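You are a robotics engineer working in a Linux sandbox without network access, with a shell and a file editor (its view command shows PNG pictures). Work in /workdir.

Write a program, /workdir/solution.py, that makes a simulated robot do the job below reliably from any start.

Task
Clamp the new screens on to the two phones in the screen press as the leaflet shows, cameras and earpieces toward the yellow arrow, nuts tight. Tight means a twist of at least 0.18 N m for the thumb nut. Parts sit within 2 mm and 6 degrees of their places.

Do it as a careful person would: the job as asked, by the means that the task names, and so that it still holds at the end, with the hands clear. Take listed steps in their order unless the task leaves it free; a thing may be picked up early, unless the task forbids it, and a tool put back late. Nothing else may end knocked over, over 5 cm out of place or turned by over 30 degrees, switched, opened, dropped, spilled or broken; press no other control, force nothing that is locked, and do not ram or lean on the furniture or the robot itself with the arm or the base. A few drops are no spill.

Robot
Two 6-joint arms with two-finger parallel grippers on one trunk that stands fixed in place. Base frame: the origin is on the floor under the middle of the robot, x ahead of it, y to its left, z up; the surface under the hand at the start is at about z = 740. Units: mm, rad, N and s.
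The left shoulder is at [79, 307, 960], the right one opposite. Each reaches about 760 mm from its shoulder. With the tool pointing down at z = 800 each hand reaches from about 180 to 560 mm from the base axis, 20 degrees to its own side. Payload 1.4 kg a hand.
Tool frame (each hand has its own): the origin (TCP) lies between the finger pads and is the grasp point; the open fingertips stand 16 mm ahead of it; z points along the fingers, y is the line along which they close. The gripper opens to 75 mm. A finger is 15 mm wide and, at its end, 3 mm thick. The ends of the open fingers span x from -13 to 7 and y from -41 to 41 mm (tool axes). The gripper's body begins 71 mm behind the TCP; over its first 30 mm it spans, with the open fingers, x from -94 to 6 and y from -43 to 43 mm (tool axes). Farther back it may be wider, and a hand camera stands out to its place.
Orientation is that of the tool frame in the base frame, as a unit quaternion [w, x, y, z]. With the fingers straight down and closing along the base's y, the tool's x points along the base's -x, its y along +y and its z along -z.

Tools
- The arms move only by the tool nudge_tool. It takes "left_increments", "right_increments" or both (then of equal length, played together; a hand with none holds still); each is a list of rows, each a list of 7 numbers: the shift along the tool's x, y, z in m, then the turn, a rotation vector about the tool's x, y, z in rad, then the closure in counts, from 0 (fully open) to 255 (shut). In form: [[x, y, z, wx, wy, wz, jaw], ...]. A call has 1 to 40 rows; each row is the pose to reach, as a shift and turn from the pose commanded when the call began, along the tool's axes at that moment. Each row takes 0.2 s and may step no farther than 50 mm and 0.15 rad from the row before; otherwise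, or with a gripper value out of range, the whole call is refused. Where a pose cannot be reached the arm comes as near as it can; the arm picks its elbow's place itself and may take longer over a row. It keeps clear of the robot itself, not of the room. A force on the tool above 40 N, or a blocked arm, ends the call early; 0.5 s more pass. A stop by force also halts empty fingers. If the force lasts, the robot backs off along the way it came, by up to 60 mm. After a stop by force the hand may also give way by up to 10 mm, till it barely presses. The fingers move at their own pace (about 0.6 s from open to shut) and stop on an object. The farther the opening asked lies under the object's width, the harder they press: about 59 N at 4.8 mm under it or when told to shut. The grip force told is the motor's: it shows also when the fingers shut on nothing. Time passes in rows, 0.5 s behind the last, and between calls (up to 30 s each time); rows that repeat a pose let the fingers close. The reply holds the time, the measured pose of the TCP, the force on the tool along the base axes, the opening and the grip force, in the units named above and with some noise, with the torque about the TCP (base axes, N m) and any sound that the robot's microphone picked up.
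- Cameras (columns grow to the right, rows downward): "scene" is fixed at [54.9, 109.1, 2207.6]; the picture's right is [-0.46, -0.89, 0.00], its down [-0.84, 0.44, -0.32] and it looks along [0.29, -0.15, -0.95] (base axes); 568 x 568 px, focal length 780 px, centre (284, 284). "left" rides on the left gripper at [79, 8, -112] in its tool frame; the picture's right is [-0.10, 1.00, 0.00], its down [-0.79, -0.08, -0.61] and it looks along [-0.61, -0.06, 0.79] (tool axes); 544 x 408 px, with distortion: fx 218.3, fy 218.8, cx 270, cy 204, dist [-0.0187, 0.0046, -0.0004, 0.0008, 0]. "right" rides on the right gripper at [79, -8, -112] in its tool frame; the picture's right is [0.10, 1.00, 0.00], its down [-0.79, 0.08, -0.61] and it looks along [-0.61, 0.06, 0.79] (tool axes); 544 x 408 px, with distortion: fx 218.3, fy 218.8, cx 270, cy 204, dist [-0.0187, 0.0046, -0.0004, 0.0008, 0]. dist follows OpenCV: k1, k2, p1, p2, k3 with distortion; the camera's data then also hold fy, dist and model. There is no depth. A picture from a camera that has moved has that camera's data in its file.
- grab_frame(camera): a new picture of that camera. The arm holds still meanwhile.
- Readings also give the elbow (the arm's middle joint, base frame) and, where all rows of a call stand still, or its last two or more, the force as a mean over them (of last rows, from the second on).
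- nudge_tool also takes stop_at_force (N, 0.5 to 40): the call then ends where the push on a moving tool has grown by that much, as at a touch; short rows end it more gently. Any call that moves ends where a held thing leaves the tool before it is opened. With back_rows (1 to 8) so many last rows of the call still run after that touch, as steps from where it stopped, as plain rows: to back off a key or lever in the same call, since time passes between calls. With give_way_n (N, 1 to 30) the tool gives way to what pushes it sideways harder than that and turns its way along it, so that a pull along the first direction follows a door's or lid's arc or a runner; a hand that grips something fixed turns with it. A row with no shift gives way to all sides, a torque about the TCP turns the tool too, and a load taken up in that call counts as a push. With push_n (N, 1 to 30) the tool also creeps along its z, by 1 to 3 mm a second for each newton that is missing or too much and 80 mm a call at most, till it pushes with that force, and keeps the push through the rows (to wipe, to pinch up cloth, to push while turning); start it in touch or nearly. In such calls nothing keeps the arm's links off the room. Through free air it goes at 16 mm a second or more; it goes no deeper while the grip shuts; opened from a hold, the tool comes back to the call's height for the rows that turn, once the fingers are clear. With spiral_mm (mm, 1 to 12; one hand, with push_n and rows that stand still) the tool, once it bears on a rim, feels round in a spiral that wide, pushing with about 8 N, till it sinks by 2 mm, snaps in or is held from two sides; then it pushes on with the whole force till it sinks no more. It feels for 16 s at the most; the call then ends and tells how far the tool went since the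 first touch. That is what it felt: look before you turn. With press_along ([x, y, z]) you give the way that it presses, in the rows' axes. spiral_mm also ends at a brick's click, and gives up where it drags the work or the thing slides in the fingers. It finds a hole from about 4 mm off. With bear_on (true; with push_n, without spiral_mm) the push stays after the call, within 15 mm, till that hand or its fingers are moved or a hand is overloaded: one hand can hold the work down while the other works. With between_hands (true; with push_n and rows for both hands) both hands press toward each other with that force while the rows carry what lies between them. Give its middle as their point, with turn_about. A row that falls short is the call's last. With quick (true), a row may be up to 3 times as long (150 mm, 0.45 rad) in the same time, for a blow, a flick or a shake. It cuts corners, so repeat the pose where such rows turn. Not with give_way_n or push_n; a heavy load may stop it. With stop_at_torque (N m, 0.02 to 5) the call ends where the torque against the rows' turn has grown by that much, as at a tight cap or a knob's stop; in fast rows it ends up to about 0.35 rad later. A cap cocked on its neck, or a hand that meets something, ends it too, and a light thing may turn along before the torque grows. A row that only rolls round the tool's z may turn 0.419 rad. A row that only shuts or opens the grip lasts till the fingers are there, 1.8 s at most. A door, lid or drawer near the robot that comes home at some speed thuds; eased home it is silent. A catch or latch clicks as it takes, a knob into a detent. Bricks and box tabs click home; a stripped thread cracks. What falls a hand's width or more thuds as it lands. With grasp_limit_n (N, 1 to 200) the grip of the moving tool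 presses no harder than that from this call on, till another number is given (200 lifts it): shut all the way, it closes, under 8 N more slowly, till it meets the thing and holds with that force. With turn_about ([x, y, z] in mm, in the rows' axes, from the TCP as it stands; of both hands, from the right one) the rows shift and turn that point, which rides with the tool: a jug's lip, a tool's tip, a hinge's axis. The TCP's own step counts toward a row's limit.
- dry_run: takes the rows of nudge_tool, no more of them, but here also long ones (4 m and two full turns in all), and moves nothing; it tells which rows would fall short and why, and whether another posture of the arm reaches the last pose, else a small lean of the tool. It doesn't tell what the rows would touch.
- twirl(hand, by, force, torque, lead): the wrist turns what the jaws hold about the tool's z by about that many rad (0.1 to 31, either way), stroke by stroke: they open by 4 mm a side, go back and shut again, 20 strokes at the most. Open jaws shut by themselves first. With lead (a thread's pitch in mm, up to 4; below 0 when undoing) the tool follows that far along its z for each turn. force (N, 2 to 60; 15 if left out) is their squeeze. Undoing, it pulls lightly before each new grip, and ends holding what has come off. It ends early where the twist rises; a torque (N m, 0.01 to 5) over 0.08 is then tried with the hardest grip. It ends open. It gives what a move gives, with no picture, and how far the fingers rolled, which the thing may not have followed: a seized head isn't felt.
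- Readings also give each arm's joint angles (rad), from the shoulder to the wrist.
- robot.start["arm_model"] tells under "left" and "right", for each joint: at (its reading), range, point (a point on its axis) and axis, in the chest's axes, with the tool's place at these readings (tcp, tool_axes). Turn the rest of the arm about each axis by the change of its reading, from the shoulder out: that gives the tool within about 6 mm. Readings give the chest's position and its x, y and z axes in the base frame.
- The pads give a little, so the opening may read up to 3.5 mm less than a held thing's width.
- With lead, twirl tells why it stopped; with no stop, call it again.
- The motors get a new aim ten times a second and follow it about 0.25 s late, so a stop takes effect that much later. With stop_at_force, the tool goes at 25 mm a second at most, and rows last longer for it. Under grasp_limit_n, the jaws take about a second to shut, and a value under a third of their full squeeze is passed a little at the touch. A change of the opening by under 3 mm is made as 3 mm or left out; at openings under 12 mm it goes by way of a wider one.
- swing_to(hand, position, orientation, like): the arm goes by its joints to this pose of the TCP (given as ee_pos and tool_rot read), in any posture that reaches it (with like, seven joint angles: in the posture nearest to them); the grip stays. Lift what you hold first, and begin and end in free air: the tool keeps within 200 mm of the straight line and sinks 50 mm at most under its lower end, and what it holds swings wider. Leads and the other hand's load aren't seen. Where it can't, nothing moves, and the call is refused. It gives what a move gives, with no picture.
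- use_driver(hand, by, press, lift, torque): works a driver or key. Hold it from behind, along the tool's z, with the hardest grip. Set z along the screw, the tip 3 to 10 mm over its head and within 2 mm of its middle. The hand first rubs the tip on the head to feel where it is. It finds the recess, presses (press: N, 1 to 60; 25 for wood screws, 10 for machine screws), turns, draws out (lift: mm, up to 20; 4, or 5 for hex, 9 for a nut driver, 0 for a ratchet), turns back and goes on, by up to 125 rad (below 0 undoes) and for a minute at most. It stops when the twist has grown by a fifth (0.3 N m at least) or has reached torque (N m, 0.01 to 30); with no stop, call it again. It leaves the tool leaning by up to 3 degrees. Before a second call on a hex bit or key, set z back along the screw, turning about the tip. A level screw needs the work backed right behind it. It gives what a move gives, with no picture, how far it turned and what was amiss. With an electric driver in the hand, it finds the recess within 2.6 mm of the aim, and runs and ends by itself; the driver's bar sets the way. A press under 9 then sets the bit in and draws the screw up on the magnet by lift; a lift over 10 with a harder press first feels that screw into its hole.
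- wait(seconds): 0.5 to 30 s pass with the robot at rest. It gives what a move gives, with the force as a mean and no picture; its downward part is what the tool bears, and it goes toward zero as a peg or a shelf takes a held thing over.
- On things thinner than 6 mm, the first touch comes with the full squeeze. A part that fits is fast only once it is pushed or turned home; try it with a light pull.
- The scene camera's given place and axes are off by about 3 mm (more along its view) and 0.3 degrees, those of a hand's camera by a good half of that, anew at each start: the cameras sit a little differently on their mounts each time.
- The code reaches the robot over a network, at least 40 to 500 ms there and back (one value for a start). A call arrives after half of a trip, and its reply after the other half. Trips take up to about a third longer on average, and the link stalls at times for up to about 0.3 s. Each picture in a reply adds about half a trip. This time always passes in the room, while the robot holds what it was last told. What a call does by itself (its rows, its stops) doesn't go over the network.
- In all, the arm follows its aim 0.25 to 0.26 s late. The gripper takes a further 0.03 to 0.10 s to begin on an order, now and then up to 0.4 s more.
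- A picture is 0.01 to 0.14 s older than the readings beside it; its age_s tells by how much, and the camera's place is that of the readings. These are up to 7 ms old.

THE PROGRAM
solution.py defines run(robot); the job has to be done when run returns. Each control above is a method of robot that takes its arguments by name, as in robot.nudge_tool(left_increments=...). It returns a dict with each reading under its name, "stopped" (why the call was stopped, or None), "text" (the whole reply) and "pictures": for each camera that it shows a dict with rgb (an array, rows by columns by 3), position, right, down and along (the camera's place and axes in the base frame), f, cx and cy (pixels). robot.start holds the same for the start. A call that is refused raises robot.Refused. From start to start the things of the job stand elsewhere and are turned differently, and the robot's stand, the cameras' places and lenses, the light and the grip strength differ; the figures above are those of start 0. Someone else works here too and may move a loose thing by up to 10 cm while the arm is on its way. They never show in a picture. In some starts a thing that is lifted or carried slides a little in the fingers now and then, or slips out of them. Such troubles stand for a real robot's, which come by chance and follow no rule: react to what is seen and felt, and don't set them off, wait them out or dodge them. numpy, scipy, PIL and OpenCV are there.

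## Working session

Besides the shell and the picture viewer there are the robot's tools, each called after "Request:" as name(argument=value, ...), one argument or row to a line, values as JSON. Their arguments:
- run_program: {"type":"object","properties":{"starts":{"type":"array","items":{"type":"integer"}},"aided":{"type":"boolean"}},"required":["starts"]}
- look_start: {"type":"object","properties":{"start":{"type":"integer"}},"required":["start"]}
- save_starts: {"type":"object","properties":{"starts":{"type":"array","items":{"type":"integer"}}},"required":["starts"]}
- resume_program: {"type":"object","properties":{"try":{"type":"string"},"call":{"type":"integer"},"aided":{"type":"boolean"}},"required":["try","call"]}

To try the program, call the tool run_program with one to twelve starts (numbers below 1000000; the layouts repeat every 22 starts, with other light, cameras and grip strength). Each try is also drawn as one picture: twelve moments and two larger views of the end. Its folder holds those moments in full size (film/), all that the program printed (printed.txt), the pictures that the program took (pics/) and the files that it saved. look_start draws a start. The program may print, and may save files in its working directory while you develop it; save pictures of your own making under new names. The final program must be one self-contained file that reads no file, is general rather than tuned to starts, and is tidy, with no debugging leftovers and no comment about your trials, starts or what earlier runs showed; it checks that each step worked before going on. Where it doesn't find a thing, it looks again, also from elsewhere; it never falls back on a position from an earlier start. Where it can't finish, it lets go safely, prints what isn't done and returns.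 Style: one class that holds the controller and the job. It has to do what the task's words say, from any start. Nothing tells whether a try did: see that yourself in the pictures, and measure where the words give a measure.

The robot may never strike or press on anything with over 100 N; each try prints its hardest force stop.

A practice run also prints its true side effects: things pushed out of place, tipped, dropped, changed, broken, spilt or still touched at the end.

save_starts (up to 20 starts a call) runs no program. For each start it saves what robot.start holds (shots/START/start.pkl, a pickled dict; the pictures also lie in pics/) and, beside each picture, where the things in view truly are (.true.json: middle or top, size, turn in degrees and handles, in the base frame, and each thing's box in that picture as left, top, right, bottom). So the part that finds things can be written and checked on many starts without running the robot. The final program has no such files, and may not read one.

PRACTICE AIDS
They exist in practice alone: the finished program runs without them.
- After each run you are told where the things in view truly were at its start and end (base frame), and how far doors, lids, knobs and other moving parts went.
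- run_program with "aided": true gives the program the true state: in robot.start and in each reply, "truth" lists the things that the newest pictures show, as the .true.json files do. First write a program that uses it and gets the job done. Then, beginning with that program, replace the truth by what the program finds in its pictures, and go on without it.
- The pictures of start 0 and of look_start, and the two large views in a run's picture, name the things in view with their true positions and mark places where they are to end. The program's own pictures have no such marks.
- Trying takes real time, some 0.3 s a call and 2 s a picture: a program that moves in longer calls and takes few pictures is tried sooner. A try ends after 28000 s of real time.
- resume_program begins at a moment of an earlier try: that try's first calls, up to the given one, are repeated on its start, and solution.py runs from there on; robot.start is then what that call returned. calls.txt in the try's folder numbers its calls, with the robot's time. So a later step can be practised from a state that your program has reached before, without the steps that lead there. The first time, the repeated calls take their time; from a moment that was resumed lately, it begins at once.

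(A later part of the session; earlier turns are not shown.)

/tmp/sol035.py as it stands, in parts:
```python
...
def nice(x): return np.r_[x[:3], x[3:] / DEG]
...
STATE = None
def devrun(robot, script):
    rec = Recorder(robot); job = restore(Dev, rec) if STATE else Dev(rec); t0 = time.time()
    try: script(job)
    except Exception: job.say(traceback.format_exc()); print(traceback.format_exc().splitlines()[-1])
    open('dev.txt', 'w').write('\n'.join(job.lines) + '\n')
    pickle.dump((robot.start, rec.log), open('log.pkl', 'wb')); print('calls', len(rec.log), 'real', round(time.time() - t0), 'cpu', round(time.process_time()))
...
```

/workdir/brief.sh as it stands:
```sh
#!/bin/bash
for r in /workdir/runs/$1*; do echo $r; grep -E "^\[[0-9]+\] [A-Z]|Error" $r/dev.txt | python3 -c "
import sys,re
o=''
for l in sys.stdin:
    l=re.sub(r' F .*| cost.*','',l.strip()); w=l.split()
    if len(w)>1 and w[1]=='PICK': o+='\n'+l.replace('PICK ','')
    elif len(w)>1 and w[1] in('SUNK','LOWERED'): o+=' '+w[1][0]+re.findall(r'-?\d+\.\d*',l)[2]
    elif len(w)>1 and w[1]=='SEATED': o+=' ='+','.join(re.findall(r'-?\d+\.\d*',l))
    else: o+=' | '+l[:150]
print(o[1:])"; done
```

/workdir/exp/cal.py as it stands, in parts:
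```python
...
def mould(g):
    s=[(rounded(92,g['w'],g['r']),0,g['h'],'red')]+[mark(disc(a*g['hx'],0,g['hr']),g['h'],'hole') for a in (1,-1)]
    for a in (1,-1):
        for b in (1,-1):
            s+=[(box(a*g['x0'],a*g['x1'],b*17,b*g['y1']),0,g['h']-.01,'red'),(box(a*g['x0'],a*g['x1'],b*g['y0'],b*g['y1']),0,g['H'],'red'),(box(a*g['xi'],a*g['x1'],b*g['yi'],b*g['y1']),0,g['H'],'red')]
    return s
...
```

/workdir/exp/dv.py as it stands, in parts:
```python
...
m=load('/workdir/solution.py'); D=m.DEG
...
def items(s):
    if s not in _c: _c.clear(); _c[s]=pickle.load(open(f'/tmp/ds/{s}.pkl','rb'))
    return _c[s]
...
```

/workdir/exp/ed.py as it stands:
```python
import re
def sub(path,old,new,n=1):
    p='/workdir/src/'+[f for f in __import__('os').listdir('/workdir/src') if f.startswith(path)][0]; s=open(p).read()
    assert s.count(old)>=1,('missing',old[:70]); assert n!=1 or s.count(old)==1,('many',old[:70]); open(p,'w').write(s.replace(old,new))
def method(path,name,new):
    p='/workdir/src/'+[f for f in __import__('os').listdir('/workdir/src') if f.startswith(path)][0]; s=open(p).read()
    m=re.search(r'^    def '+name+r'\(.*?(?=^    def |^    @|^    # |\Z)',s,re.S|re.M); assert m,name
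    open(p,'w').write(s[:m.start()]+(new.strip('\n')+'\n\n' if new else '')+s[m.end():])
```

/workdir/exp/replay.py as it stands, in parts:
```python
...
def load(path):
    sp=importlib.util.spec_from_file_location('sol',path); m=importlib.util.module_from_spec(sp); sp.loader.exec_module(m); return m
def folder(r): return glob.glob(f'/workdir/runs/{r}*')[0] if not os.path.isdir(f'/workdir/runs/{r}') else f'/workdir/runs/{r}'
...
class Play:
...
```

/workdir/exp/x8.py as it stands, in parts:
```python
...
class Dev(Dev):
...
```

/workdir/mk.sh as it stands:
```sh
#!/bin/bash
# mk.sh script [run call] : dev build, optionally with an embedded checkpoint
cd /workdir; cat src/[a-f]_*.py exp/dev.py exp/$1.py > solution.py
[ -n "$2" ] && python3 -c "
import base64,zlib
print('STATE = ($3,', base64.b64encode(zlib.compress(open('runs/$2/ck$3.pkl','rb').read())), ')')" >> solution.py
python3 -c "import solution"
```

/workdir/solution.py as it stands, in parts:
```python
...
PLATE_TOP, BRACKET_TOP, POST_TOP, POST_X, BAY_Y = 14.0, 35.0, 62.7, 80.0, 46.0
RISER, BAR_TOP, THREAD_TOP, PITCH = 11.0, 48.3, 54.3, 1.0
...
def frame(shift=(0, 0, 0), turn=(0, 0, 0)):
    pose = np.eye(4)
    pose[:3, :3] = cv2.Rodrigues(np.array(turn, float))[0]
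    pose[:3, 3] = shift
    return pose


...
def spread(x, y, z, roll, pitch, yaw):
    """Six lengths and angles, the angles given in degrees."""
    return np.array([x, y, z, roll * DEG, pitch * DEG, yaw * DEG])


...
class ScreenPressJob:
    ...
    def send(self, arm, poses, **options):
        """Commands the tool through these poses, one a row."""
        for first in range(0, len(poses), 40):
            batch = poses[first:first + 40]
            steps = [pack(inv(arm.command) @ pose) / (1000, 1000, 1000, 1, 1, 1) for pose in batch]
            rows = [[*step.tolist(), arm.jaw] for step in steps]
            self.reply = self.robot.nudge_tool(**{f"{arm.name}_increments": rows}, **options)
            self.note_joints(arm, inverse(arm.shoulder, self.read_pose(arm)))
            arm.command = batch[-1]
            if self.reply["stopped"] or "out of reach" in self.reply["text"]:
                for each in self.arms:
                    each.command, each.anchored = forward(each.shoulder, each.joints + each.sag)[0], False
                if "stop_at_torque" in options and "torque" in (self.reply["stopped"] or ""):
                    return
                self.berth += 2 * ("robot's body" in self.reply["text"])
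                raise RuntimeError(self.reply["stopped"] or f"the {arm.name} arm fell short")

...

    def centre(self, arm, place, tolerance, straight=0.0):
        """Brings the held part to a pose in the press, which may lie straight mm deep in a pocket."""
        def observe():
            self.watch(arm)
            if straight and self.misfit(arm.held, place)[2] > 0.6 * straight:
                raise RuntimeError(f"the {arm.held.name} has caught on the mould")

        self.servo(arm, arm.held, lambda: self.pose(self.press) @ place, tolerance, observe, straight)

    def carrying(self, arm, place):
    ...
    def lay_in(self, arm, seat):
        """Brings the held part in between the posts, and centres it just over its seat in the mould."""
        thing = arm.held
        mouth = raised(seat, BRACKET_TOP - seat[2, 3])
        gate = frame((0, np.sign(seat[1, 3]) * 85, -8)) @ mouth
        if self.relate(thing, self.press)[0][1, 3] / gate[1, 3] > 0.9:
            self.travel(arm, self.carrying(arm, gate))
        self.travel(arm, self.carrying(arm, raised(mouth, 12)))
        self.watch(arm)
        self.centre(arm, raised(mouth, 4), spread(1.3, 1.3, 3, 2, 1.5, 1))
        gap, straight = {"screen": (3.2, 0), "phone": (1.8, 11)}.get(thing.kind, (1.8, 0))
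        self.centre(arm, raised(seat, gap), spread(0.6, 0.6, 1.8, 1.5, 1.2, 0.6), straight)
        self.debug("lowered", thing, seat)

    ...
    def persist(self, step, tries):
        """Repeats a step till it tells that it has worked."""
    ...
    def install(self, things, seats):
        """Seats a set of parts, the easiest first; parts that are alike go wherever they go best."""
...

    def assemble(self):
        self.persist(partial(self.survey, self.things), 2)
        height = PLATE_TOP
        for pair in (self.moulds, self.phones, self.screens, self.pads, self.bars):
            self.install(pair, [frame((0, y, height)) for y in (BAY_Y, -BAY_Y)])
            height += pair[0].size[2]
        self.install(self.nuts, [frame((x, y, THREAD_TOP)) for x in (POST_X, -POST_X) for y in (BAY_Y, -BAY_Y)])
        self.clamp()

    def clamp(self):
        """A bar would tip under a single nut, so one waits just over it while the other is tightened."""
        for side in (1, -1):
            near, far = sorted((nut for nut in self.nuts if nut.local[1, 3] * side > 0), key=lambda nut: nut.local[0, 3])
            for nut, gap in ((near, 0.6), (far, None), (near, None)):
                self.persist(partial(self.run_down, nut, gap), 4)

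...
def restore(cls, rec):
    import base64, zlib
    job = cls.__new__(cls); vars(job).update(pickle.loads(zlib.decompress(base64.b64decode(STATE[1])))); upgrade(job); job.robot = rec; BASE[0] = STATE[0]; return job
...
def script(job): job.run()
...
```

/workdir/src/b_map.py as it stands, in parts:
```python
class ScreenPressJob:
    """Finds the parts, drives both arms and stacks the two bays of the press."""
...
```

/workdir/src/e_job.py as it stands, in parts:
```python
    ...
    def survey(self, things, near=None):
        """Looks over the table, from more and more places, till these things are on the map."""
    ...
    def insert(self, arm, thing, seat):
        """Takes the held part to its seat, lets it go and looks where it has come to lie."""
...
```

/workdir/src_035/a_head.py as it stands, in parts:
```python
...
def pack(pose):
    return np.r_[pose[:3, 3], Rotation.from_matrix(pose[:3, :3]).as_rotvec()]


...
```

View /workdir/v/a.png

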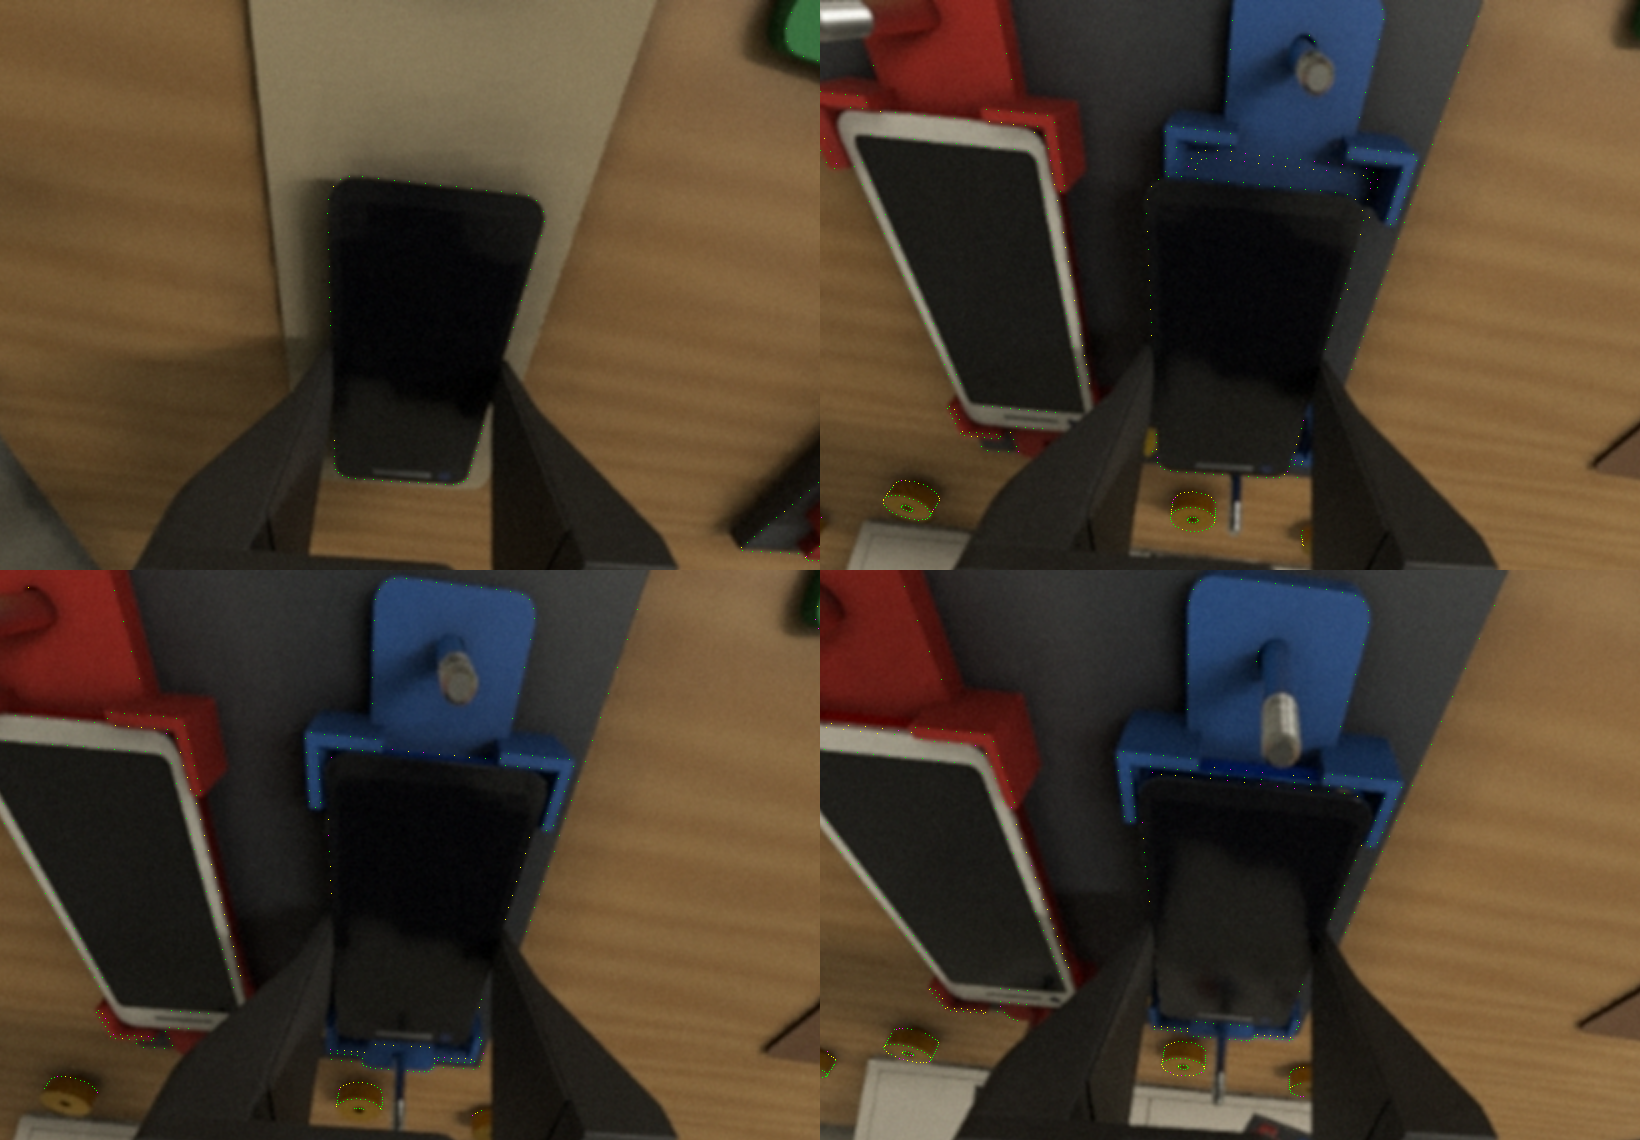

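```bash
cd /workdir && cat > /tmp/q.py <<'E'
import sys; sys.path.insert(0,'/workdir/exp')
from dv import *
run=sys.argv[1]
for ck in sys.argv[2:]:
    d=pickle.load(open(f'{folder(run)}/ck{ck}.pkl','rb'))
    print(ck,[m.nice(m.pack(t.local)).round(1).tolist() for t in (d['moulds'][0],d['phones'][0],d['moulds'][1])], d['arms'][0].camera.local[:3,3].round(1))
E
python3 /tmp/q.py 035_start71 132 159 235 380 426;  awk -F'[][]' '($2>=276 && $2<=305) || ($2>=426 && $2<=450)' runs/035_start71/dev.txt | grep -v "cand\|drive" | sed -E 's/ nut:[0-9./M]+//g' | cut -c1-130; awk -F'[][]' '($2>=254 && $2<=268)' runs/035_start71/dev.txt | grep drive; python3 - <<'E'
import pickle
st,L=pickle.load(open('/workdir/runs/035_start71/log.pkl','rb'))
print([L[k-1][2]['right_wrist_force'] for k in range(252,280,2)])
E
```

```text
132 [[-0.6, 46.5, 14.2, 0.0, 0.1, -179.9], [-0.3, 46.3, 22.0, 0.0, 0.0, 0.1], [0.0, -45.8, 14.1, -0.0, 0.1, -179.9]] [  81.    -9.5 -111.1]
159 [[-0.4, 46.4, 14.2, 0.1, 0.1, -179.9], [-0.1, 46.4, 21.9, -0.0, 0.0, 0.1], [0.1, -46.5, 14.1, -0.0, 0.1, -179.9]] [  81.1   -9.4 -111.1]
235 [[-0.6, 46.5, 14.2, -0.1, -0.1, 180.0], [-0.1, 46.2, 22.0, -0.0, 0.0, 0.1], [0.0, -46.8, 14.1, -0.0, 0.1, -179.9]] [  81.1   -9.4 -111.1]
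380 [[-0.5, 45.8, 14.1, -0.0, -0.1, 179.8], [-0.1, 46.2, 22.0, -0.0, 0.1, 0.1], [-0.0, -46.9, 14.1, -0.1, 0.2, -179.9]] [  81.1   -9.4 -111.1]
426 [[-0.6, 45.7, 14.1, -0.1, -0.1, 179.9], [-0.1, 46.2, 22.0, -0.0, 0.0, 0.1], [-0.2, -47.1, 14.1, -0.1, 0.2, -179.9]] [  81.1   -9.4 -111.1]
[277]       see blascr:0.78/0M blumou:0.96/0 redmou:0.76/0 whiscr:0.92/0 [ -3.4   0.   15.3   0.4 164.9  -0.8]
[277]    servo black screen [-1.3 -0.6 -0.1  0.5  1.7 -0.2] 2.1
[279]       see blascr:0.78/0M blumou:0.95/0 redmou:0.82/0 whiscr:0.86/0 [ -3.7  -0.   15.4   0.2 163.4  -1. ]
[279]    servo black screen [-1.2 -0.3 -1.1  0.1  1.4 -0.2] 2.1
[281]       see blumou:0.95/0 redmou:0.79/0 whiscr:0.88/0 [ -3.7  -0.   15.4   0.2 163.4  -1. ]
[281]    servo black screen [-1.3 -0.2  1.3 -0.2  0.2 -0.1] 2.2
[283]       see blascr:0.74/0 blumou:0.93/0 redmou:0.80/0 whiscr:0.89/0 [ -3.9   0.1  15.1   0.2 162.9  -1.1]
[283]    servo black screen [-1.3 -0.4  0.3  0.1  0.8 -0. ] 2.1
[285]       see blumou:0.91/0 redmou:0.85/0 whiscr:0.87/0 [ -3.8   0.1  15.1   0.2 162.9  -1.1]
[285]    servo black screen [-1.1 -0.6 -0.7 -0.   0.3 -0.4] 1.9
[287]       see blumou:0.91/0 redmou:0.78/0 whiscr:0.90/0 [ -3.8   0.1  15.1   0.2 162.9  -1.1]
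[287]    servo black screen [-1.2 -0.5  0.2  0.   0.4  0. ] 2.0
[289]       see blascr:0.71/0M blumou:0.92/0 redmou:0.82/0 whiscr:0.87/0 [ -4.1   0.   15.    0.1 161.2  -0.9]
[289]    servo black screen [-1.4 -0.5  0.7 -0.2  2.  -0.1] 2.3
[291]       see blascr:0.76/0 blumou:0.87/0 redmou:0.85/0 whiscr:0.86/0 [ -4.1   0.   15.    0.1 160.8  -0.9]
[291]    servo black screen [-1.5 -0.6 -0.9  0.1  1.  -0.1] 2.4
[291] HITCH the right hand did not settle
[293]       see blascr:0.81/1M blumou:0.96/0 redmou:0.75/0 whiscr:0.91/0 [ -4.7   0.1  14.6   0.4 159.6  -1.6]
[295]       see blascr:0.78/0 blumou:0.90/0 redmou:0.79/0 whiscr:0.86/0 [ -4.8   0.1  14.7   0.4 159.7  -1.6]
[295]    servo black screen [-1.6  0.5 -0.2 -0.3  0.2  0.2] 1.3
[297]       see blascr:0.86/0 blumou:0.94/0 redmou:0.81/0 whiscr:0.86/0 [ -4.8   0.1  14.7   0.4 159.4  -1.6]
[297]    servo black screen [-0.9  0.1 -0.9 -0.1  0.7  0.3] 0.7
[299]       see blumou:0.88/0 redmou:0.86/0 whiscr:0.86/0 [ -4.8   0.1  14.7   0.4 159.4  -1.6]
[299]    servo black screen [-1.1 -0.4 -0.2 -0.   0.3 -0.1] 1.9
[301]       see blumou:0.91/0 redmou:0.79/0 whiscr:0.87/0 [ -4.8   0.1  14.7   0.4 159.4  -1.6]
[301]    servo black screen [-1.1 -0.3 -0.1 -0.2  0.2  0. ] 1.9
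[303]       see blumou:0.93/0 redmou:0.89/0 whiscr:0.85/0 [ -4.8   0.1  14.7   0.4 159.4  -1.6]
[303]    servo black screen [-1.2 -0.6 -0.2  0.1  0.2 -0.1] 2.1
[305]       see blascr:0.72/3M blumou:0.91/0 redmou:0.88/0 whiscr:0.86/0 [ -4.6   0.2  14.9   0.  158.1  -2.2]
[305]    servo black screen [-1.7 -0.1 -0.2  0.4  1.7 -0.1] 2.8
[426] PICK black screen right lean 15 cost 11 [-2.7  0.  17. ] at [ 427.6 -457.   742.3]
[428]       see blascr:0.91/11 pre:0.99/3 redmou:0.92/0 whiscr:0.74/0 
[428] earpiece [np.float32(1.4563023), np.float32(-0.3600174)]
[430]       see blascr:0.93/1 redmou:0.73/0 whiscr:0.75/0 
[430]    servo tool [-2.  -0.7 -0.3  0.1 -0.9  0.1] 0.5
[431]    jaws 0 55.7 9.5
[432]       see blascr:0.97/0 redmou:0.74/0 whiscr:0.72/0 [ -1.1  -0.2  15.4  -0.  164.    0.6]
[434]       see blascr:0.78/0 blumou:1.00/0 redmou:0.76/0 whiscr:0.94/0 [ -1.1  -0.2  15.5  -0.1 164.1   0.6]
[436]       see blumou:1.00/0 redmou:0.81/1 whiscr:0.93/0 [ -1.1  -0.2  15.5  -0.1 164.1   0.6]
[436]    servo black screen [-1.2  1.8  2.1 -0.1 -0.2  0.1] 1.4
[438]       see blascr:0.75/0 blumou:1.00/0 redmou:0.79/0 whiscr:0.92/0 [ -1.3  -0.2  15.6  -0.2 163.7   0.6]
[438]    servo black screen [-1.2  0.3  0.3 -0.2  0.4  0. ] 0.9
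[440]       see blumou:0.89/0 redmou:0.86/0M whiscr:0.87/0 [ -1.3  -0.2  15.6  -0.2 163.7   0.6]
[440]    servo black screen [-0.9 -0.1 -0.8 -0.1 -0.   0.1] 1.4
[442]       see blumou:0.91/0 redmou:0.79/0 whiscr:0.88/0 [ -1.3  -0.2  15.6  -0.2 163.7   0.6]
[442]    servo black screen [-0.6  0.2 -1.1 -0.3  0.2  0. ] 1.1
[444]       see blumou:0.89/0 redmou:0.76/0 whiscr:0.88/0 [ -1.3  -0.2  15.6  -0.2 163.7   0.6]
[444]    servo black screen [-0.7 -0.4 -1.   0.4  0.5  0.1] 1.1
[446]       see blumou:0.88/0 redmou:0.81/0 whiscr:0.91/0 [ -1.3  -0.2  15.6  -0.2 163.7   0.6]
[446]    servo black screen [-0.7 -0.3 -0.1  0.1  0.2  0. ] 1.1
[448]       see blumou:0.89/0 redmou:0.82/0 whiscr:0.87/0 [ -1.3  -0.2  15.6  -0.2 163.7   0.6]
[448]    servo black screen [-0.8 -0.9 -1.  -0.2  0.3 -0.2] 1.4
[450]       see blumou:0.87/0 redmou:0.85/0 whiscr:0.88/0 [ -1.3  -0.2  15.6  -0.2 163.7   0.6]
[450]    servo black screen [-0.8 -0.3 -1.1  0.1  0.2  0. ] 1.4
[254]       drive r 10 want [ 1  6 -5 11  3  2] miss [  0  -6  14 -12  -2  -3] sag [  0  -5   4 -10   0  -3]
[256]       drive r 10 want [ -6  34 -37  18  17   0] miss [ 2  0 -7 14 -1 -1] sag [ 0 -3 -1 -5  1 -2]
[258]       drive r 10 want [ -1   0   6 -14   0   3] miss [ 2  2 -3  7 -2  1] sag [ -1  -3   1 -10   1  -1]
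[260]       drive r 10 want [-2  1 -2 -3  2  0] miss [-1  6 -7  9  6 -2] sag [ -2  -4   2 -13   2  -2]
[262]       drive r 10 want [ 0 -5  6 -9 -4  0] miss [ 2  6 -5  7 -4  1] sag [ -1  -6   5 -16   0  -1]
[264]       drive r 10 want [-3 -5  4 -7  4 -3] miss [ 2  0  5 -1 -3 -1] sag [ -2  -8   7 -18   1  -2]
[266]       drive r 10 want [-2 -2  0 -3  2 -1] miss [-1  2  1  1  4  3] sag [ -3  -8   5 -18   2  -1]
[268]       drive r 10 want [ 1 -1 -2 -1 -4 -3] miss [ 0  0  4 -1  4 -3] sag [ -2  -8   5 -19   0  -2]
[[-1.0, 1.3, 1.3], [1.2, 1.1, 1.4], [-0.9, -0.3, 1.0], [-1.0, 0.7, 1.5], [-1.9, -0.4, 0.2], [1.2, 1.7, 1.3], [-2.8, -0.3, 0.5], [0.3, 0.2, 0.4], [-6.9, -0.8, 0.7], [-0.4, 0.0, 0.6], [-4.7, -1.5, 0.3], [0.1, 1.0, 1.0], [-1.5, 0.0, 0.6], [2.2, 2.4, 1.1]]
```

```bash
cd /workdir && python3 - <<'E'
import sys; sys.path.insert(0,'exp')
from ed import *
method('f','assemble','''    def assemble(self):
        self.persist(partial(self.survey, self.things), 2)
        height, sides = PLATE_TOP + self.moulds[0].size[2], (BAY_Y, -BAY_Y)
        self.install(self.moulds, [frame((0, y, PLATE_TOP)) for y in sides])
        for pair in (self.phones, self.screens, self.pads):
            self.install(pair, [frame((*mould.local[:2, 3], height)) for mould in self.moulds])
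            height += pair[0].size[2]
        self.install(self.bars, [frame((0, y, height)) for y in sides])
        self.install(self.nuts, [frame((x, y, THREAD_TOP)) for x in (POST_X, -POST_X) for y in sides])
        self.clamp()
''')
sub('e','''    def centre(self, arm, place, tolerance, straight=0.0):''','''    def centre(self, arm, place, tolerance, straight=0.0, give=0.0):''')
sub('e','''tolerance, observe, straight)
''','''tolerance, observe, straight, give)
''')
sub('e','''spread(0.6, 0.6, 1.8, 1.5, 1.2, 0.6), straight)''','''spread(0.7, 0.6, 1.8, 1.5, 1.2, 0.6), straight, give=1)''')
sub('d','''            if self.reply["stopped"] or "out of reach" in self.reply["text"]:''','''            if self.reply["stopped"] or ("out of reach" in self.reply["text"] and not np.allclose(steps, 0)):''')
E
./mk.sh x5
cat > exp/mkck.py <<'E'
"""mkck.py RUN call: checkpoint at the first advance() at or after this call"""
from dv import *
import io,contextlib
run=sys.argv[1]; want=int(sys.argv[2]); o=load(folder(run)+'/solution.py'); o.checkpoint=lambda j:None; rb=Play(run,10**6)
class J(o.Dev):
    def advance(s,*a):
        if len(rb.log)>=want:
            d={k:v for k,v in vars(s).items() if k not in('robot','view')}; d['reply']={k:v for k,v in s.reply.items() if k!='pictures'}
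            pickle.dump(d,open(f'{folder(run)}/ck{len(rb.log)}.pkl','wb')); print(len(rb.log),file=sys.stderr); raise End
        return super().advance(*a)
try:
    with contextlib.redirect_stdout(io.StringIO()): o.script(o.restore(J,rb) if o.STATE else J(rb))
except End: pass
E
python3 exp/mkck.py 035_start80 684
```

```text
685
```

```bash
cd /workdir && cat > exp/x9.py <<'E'
Dev.survey = lambda s, things, near=None: (near is None and STATE is not None) or ScreenPressJob.survey(s, things, near)
Dev.clamp = lambda s: None
def script(job): job.run()
def run(robot): devrun(robot, script)
E
./mk.sh x9 035_start80 685; cat exp/x8.py
```

```text
SEED, EARLY, G = 0, 0.5, SimpleNamespace(rng=None, seen={}, due=False)
class Dev(Dev):
    def hold(s, arm, t):
        super().hold(arm, t); n = G.seen[t.number] = G.seen.get(t.number, 0) + 1
        G.due = n == 1 and G.rng.random() < (0.7 if t.kind in ('nut', 'bar') else 0.55 * G.early)
    def send(s, arm, poses, **k):
        if G.due and arm.held is not None and len(poses) > 9:
            G.due = False; r = min(int((len(poses) - 3) * G.rng.uniform(0.1, 1) ** 0.5) + 2, len(poses) - 1)
            rest = (poses[r:] + poses[-1:] * 3)[:3]; poses = poses[:r]
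            if len(poses) > 36: super().send(arm, poses[:-20]); poses = poses[-20:]
            wide = int(255 * (1 - (s.opening(arm) + 6) / 75))
            rows = [[*(pack(inv(arm.command) @ p) / (1000, 1000, 1000, 1, 1, 1)).tolist(), 255 if i < len(poses) else wide] for i, p in enumerate(poses + rest)]
            s.reply = s.robot.nudge_tool(**{arm.name + '_increments': rows}); arm.command = rest[-1]
            s.note_joints(arm, inverse(arm.shoulder, s.read_pose(arm)))
            s.say('DROP', arm.held.name, s.relate(arm.held, s.press)[0][:3, 3].round())
            raise RuntimeError('dropped')
        super().send(arm, poses, **k)
    def clamp(s): pass
def script(job):
    G.rng = np.random.default_rng(int(abs(sum(job.robot.start['right_ee_pos']) * 1000)) + SEED); G.early = G.rng.random() < EARLY; G.seen = {}
    import io, contextlib
    out = io.StringIO()
    with contextlib.redirect_stdout(out): job.run()
    print(*[l for l in out.getvalue().splitlines() if l.startswith(('Giving', 'Both'))])
def run(robot): devrun(robot, script)
```

Request:
resume_program(
  try="035_start80",
  call=685,
)

```text
start 80: the program ran to its end; ended at 2064 s after 160 calls; force stops 0; side effects: none; picture: runs/036_start80/film.png
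truly, at the start (base frame, mm): screen press middle [484.0, -128.0, 780.0], turned -101.0 degrees; blue phone mould middle [574.0, 43.0, 760.0], turned -111.0 degrees; screenless blue phone middle [486.0, 191.0, 763.0], turned -98.0 degrees; black phone screen middle [637.0, 169.0, 761.0], turned -98.0 degrees; pressure pad middle [365.0, 85.0, 753.0], turned -72.0 degrees; pressure bar middle [297.0, -122.0, 754.0], turned 173.0 degrees; red phone mould middle [527.0, -290.0, 760.0], turned -92.0 degrees; screenless red phone middle [311.0, -401.0, 763.0], turned -94.0 degrees; white phone screen middle [463.0, -411.0, 761.0], turned -94.0 degrees; pressure pad middle [301.0, -293.0, 753.0], turned -92.0 degrees; pressure bar middle [347.0, -106.0, 754.0], turned -5.0 degrees; thumb nut middle [674.0, -56.0, 757.0], turned -102.0 degrees; thumb nut middle [650.0, -113.0, 757.0], turned -116.0 degrees; thumb nut middle [629.0, -189.0, 757.0], turned -117.0 degrees; return box right front ear middle [411.0, 428.0, 751.0], turned to 0.0 degrees (shut 90.0, open 0.0); beige parts mat middle [387.0, -406.0, 755.0], turned -94.0 degrees
truly, at the end (base frame, mm): screen press middle [484.0, -128.0, 780.0], turned -101.0 degrees; blue phone mould middle [492.0, -83.0, 774.0], turned -101.0 degrees; screenless blue phone middle [492.0, -83.0, 774.0], turned -101.0 degrees; black phone screen middle [492.0, -83.0, 779.0], turned -100.0 degrees; pressure pad middle [492.0, -83.0, 784.0], turned -101.0 degrees; pressure bar middle [475.0, -173.0, 792.0], turned 79.0 degrees; red phone mould middle [475.0, -173.0, 774.0], turned -101.0 degrees; screenless red phone middle [476.0, -172.0, 774.0], turned -101.0 degrees; white phone screen middle [476.0, -173.0, 779.0],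 turned -101.0 degrees; pressure pad middle [475.0, -173.0, 784.0], turned -101.0 degrees; pressure bar middle [492.0, -82.0, 792.0], turned -101.0 degrees; thumb nut middle [414.0, -68.0, 811.0], turned -112.0 degrees; thumb nut middle [571.0, -98.0, 811.0], turned 59.0 degrees; thumb nut middle [554.0, -188.0, 811.0], turned -149.0 degrees; thumb nut middle [397.0, -158.0, 811.0], turned -14.0 degrees; beige parts mat middle [387.0, -406.0, 755.0], turned -94.0 degrees
truly, parts that move: return box right front ear turns from 90 (shut) to 0 (open) degrees: 0 at the start, 0 to 0 on the way, 0 at the end; return box inner wall turns from 90 (shut) to 0 (open) degrees: 0 at the start, 0 to 0 on the way, 0 at the end
Trying again: stopped in row 4 (right hand): the held thing left the tool; the commanded pose is now the measured one.
Both screens are clamped on, and all four nuts are tight.
calls 160 real 726 cpu 70
```

```bash
cd /workdir && ./brief.sh 036 | cut -c1-300; cat drops.sh
```

```text
/workdir/runs/036_start80
[4] nut right lean 27 | [42] DOWN [ 351. -107.   13.] | [43] TROUBLE stopped in row 4 (right hand): the held thing left the tool; the commanded pose is now the measured one
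[50] nut right lean 36 | [80] DOWN [ 342. -108.    2.]
[88] nut right lean 25 S-5.6 L-0.2 =0.1,-0.2,-0.2,-0.2,-0.1,0.2
[111] nut right lean 54 | [123] DOWN [ 523. -288.    0.]
[130] nut right lean 5 S-1.9 L0.4 =0.,-0.2,0.3,-0.1,0.2,-0.
#!/bin/bash
# drops.sh RUN: only the parts that had trouble
./brief.sh $1 | python3 -c "
import sys,re
L=[l.rstrip() for l in sys.stdin]; prev=False; last=None;n=0
for l in L:
    hot=bool(re.search('DROP|TROUBLE|HITCH',l))
    if l.startswith('/'): print('\n##',l[-10:],end=''); prev=False; continue
    if hot or prev:
        l=re.sub(r' \| \[\d+\] TROUBLE dropped| \| \[\d+\] HITCH dropped|=[-\d.,]+| \| \[\d+\] TURN.*','',l); l=re.sub(r'TROUBLE the |HITCH the ','!',l); l=re.sub(r' +',' ',l)
        l=l.replace('has fallen over where neither hand can get at it','FALLEN').replace('is not where it was','gone').replace('hand did not settle','unsettled').replace(' lean ','/').replace('. ',' ').replace('.]',']')
        l=re.sub(r'(\| \[\d+\] !(\w+ FALLEN) ?){2,}',r'| \2 xN',l)
        k=re.sub(r'[-\d]+','',l)
        n=n+1 if k==last else 0; last=k
        print('\n'+l[:230] if n<1 or 'DROP' in l else ' +',end='')
    prev=hot
print()"
```

```bash
cd /workdir && awk -F'[][]' '($2>=4 && $2<=12) || ($2>=36 && $2<=58) || ($2>=74 && $2<=82)' runs/036_start80/dev.txt | grep -v "cand\|drive" | cut -c1-150; python3 exp/ov.py 036_start80:40,42,78,80
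```

```text
[4]       see pre:0.94/0 bar:0.99/0 blumou:0.95/0 nut:0.99/0 nut:0.97/0 
[4] PICK nut right lean 27 cost 294 [-4.9  8.7 11.3] at [592.1 -90.9 766.3]
[6]       see pre:0.98/0 bar:0.97/0 blumou:0.94/0 bar:1.00/0 pad:1.00/0 nut:0.96/0 
[8]       see blumou:0.99/0 bar:1.00/0 bar:1.00/0 pad:1.00/0 nut:0.96/0 
[8]    servo tool [-2.8  1.7 -5.5  0.  -0.4 -0.3] 4.6
[10]       see blumou:0.93/0 bar:0.96/0 bar:1.00/0 pad:1.00/0 nut:0.97/0 
[10]    servo tool [-2.8 -1.5 -4.3 -0.2 -0.2  0.1] 3.6
[12]       see blumou:0.92/0 bar:0.96/0 bar:1.00/0 pad:0.97/0 nut:0.98/0 
[12]    servo tool [-3.2 -1.2 -4.2 -0.2 -0.1 -0.2] 3.5
[36]       see blumou:0.98/0 bar:0.96/0 bar:1.00/0 pad:1.00/0 nut:0.96/0 
[36]    servo tool [-1.1 -2.1 -4.9 -0.1  0.4 -0.3] 4.1
[38]       see blumou:0.91/0 bar:0.96/0 bar:1.00/0 pad:1.00/0 nut:0.96/0 
[38]    servo tool [-1.  -2.7 -4.9  0.3  0.3 -0.3] 4.0
[40]       see blumou:0.97/0 bar:0.96/0 bar:1.00/0 pad:0.97/0 nut:0.97/0 
[40]    servo tool [-0.9 -1.6 -5.1 -0.   0.2 -0.1] 4.3
[41]    jaws 0 16.8 21.3
[42]       see blumou:0.97/0 bar:0.94/0 bar:1.00/0 nut:0.99/0 [   2.     9.2    9.3  -46.8  116.2 -111.7]
[42] DOWN [ 351. -107.   13.]
[43] TROUBLE stopped in row 4 (right hand): the held thing left the tool; the commanded pose is now the measured one
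[48]       see pre:0.98/3 bar:0.96/0 blumou:0.98/0 bar:0.92/0 redmou:0.98/0 
[50]       see pre:0.93/1 bar:1.00/0 blumou:0.84/0 bar:1.00/0 redmou:0.93/0 
[50] PICK nut right lean 36 cost 34 [-2.1  9.8 16.2] at [618.5 -89.5 761.5]
[52]       see nut:0.98/0 bar:1.00/0 blumou:0.89/0 pad:1.00/0 nut:0.99/0 nut:0.87/0 
[54]       see nut:0.77/0 pre:0.96/1 nut:0.79/0 
[54]    servo tool [-3.7 -3.8 -3.5 -0.1 -0.6 -0.5] 2.9
[56]       see nut:0.72/0 pre:1.00/1 nut:0.69/0 
[56]    servo tool [-1.9 -4.2 -3.9  0.7 -0.3 -0.3] 3.2
[58]       see nut:0.73/0 pre:1.00/1 nut:0.82/0 
[58]    servo tool [-3.6 -4.4 -3.6  0.7 -0.2 -0.5] 3.0
[74]       see nut:0.74/0 pre:0.96/1 nut:0.73/0 
[74]    servo tool [-1.3 -4.7 -2.7  0.9  0.1 -0.5] 2.3
[76]       see nut:0.73/0 pre:1.00/1 nut:0.55/0 
[76]    servo tool [-1.9 -4.4 -2.5  0.5 -0.2 -0.3] 2.1
[78]       see nut:0.80/0 pre:0.96/1 
[78]    servo tool [-1.3 -4.6 -2.4  0.9 -0.  -0.5] 2.0
[79]    jaws 0 27.0 21.5
[80]       see nut:0.58/0 pre:0.96/0 nut:0.85/0 [ -2.4   8.1  16.7 108.9 -83.1  55.9]
[80] DOWN [ 342. -108.    2.]
[82]       see nut:1.00/0 pre:0.92/1 blumou:0.99/0 redmou:1.00/0 bar:1.00/0 bar:1.00/0 [ -2.1   8.2  16.8 109.  -83.   55.7]
```

View /workdir/v/a.png

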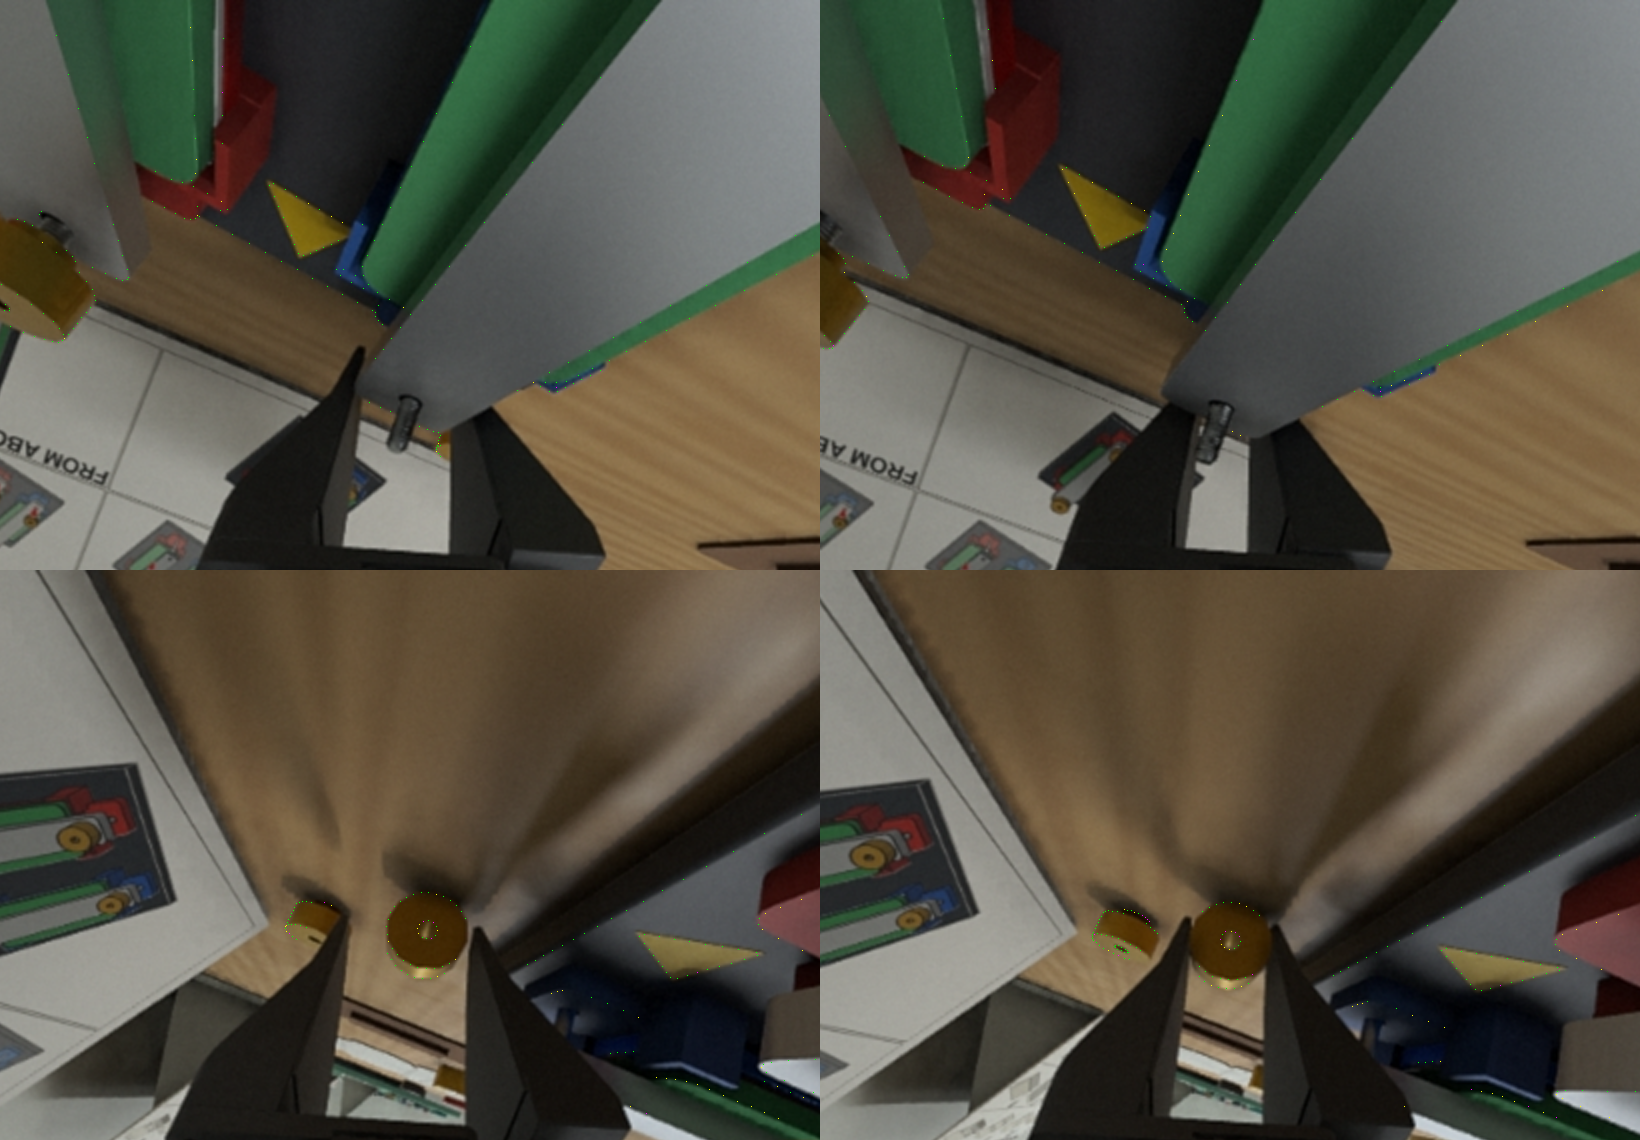

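```bash
cd /workdir && sed -i 's/^SEED, EARLY, G = 0, 0.5/SEED, EARLY, G = 1, 0.7/' exp/x8.py && ./mk.sh x8 && echo ok
```

```text
ok
```

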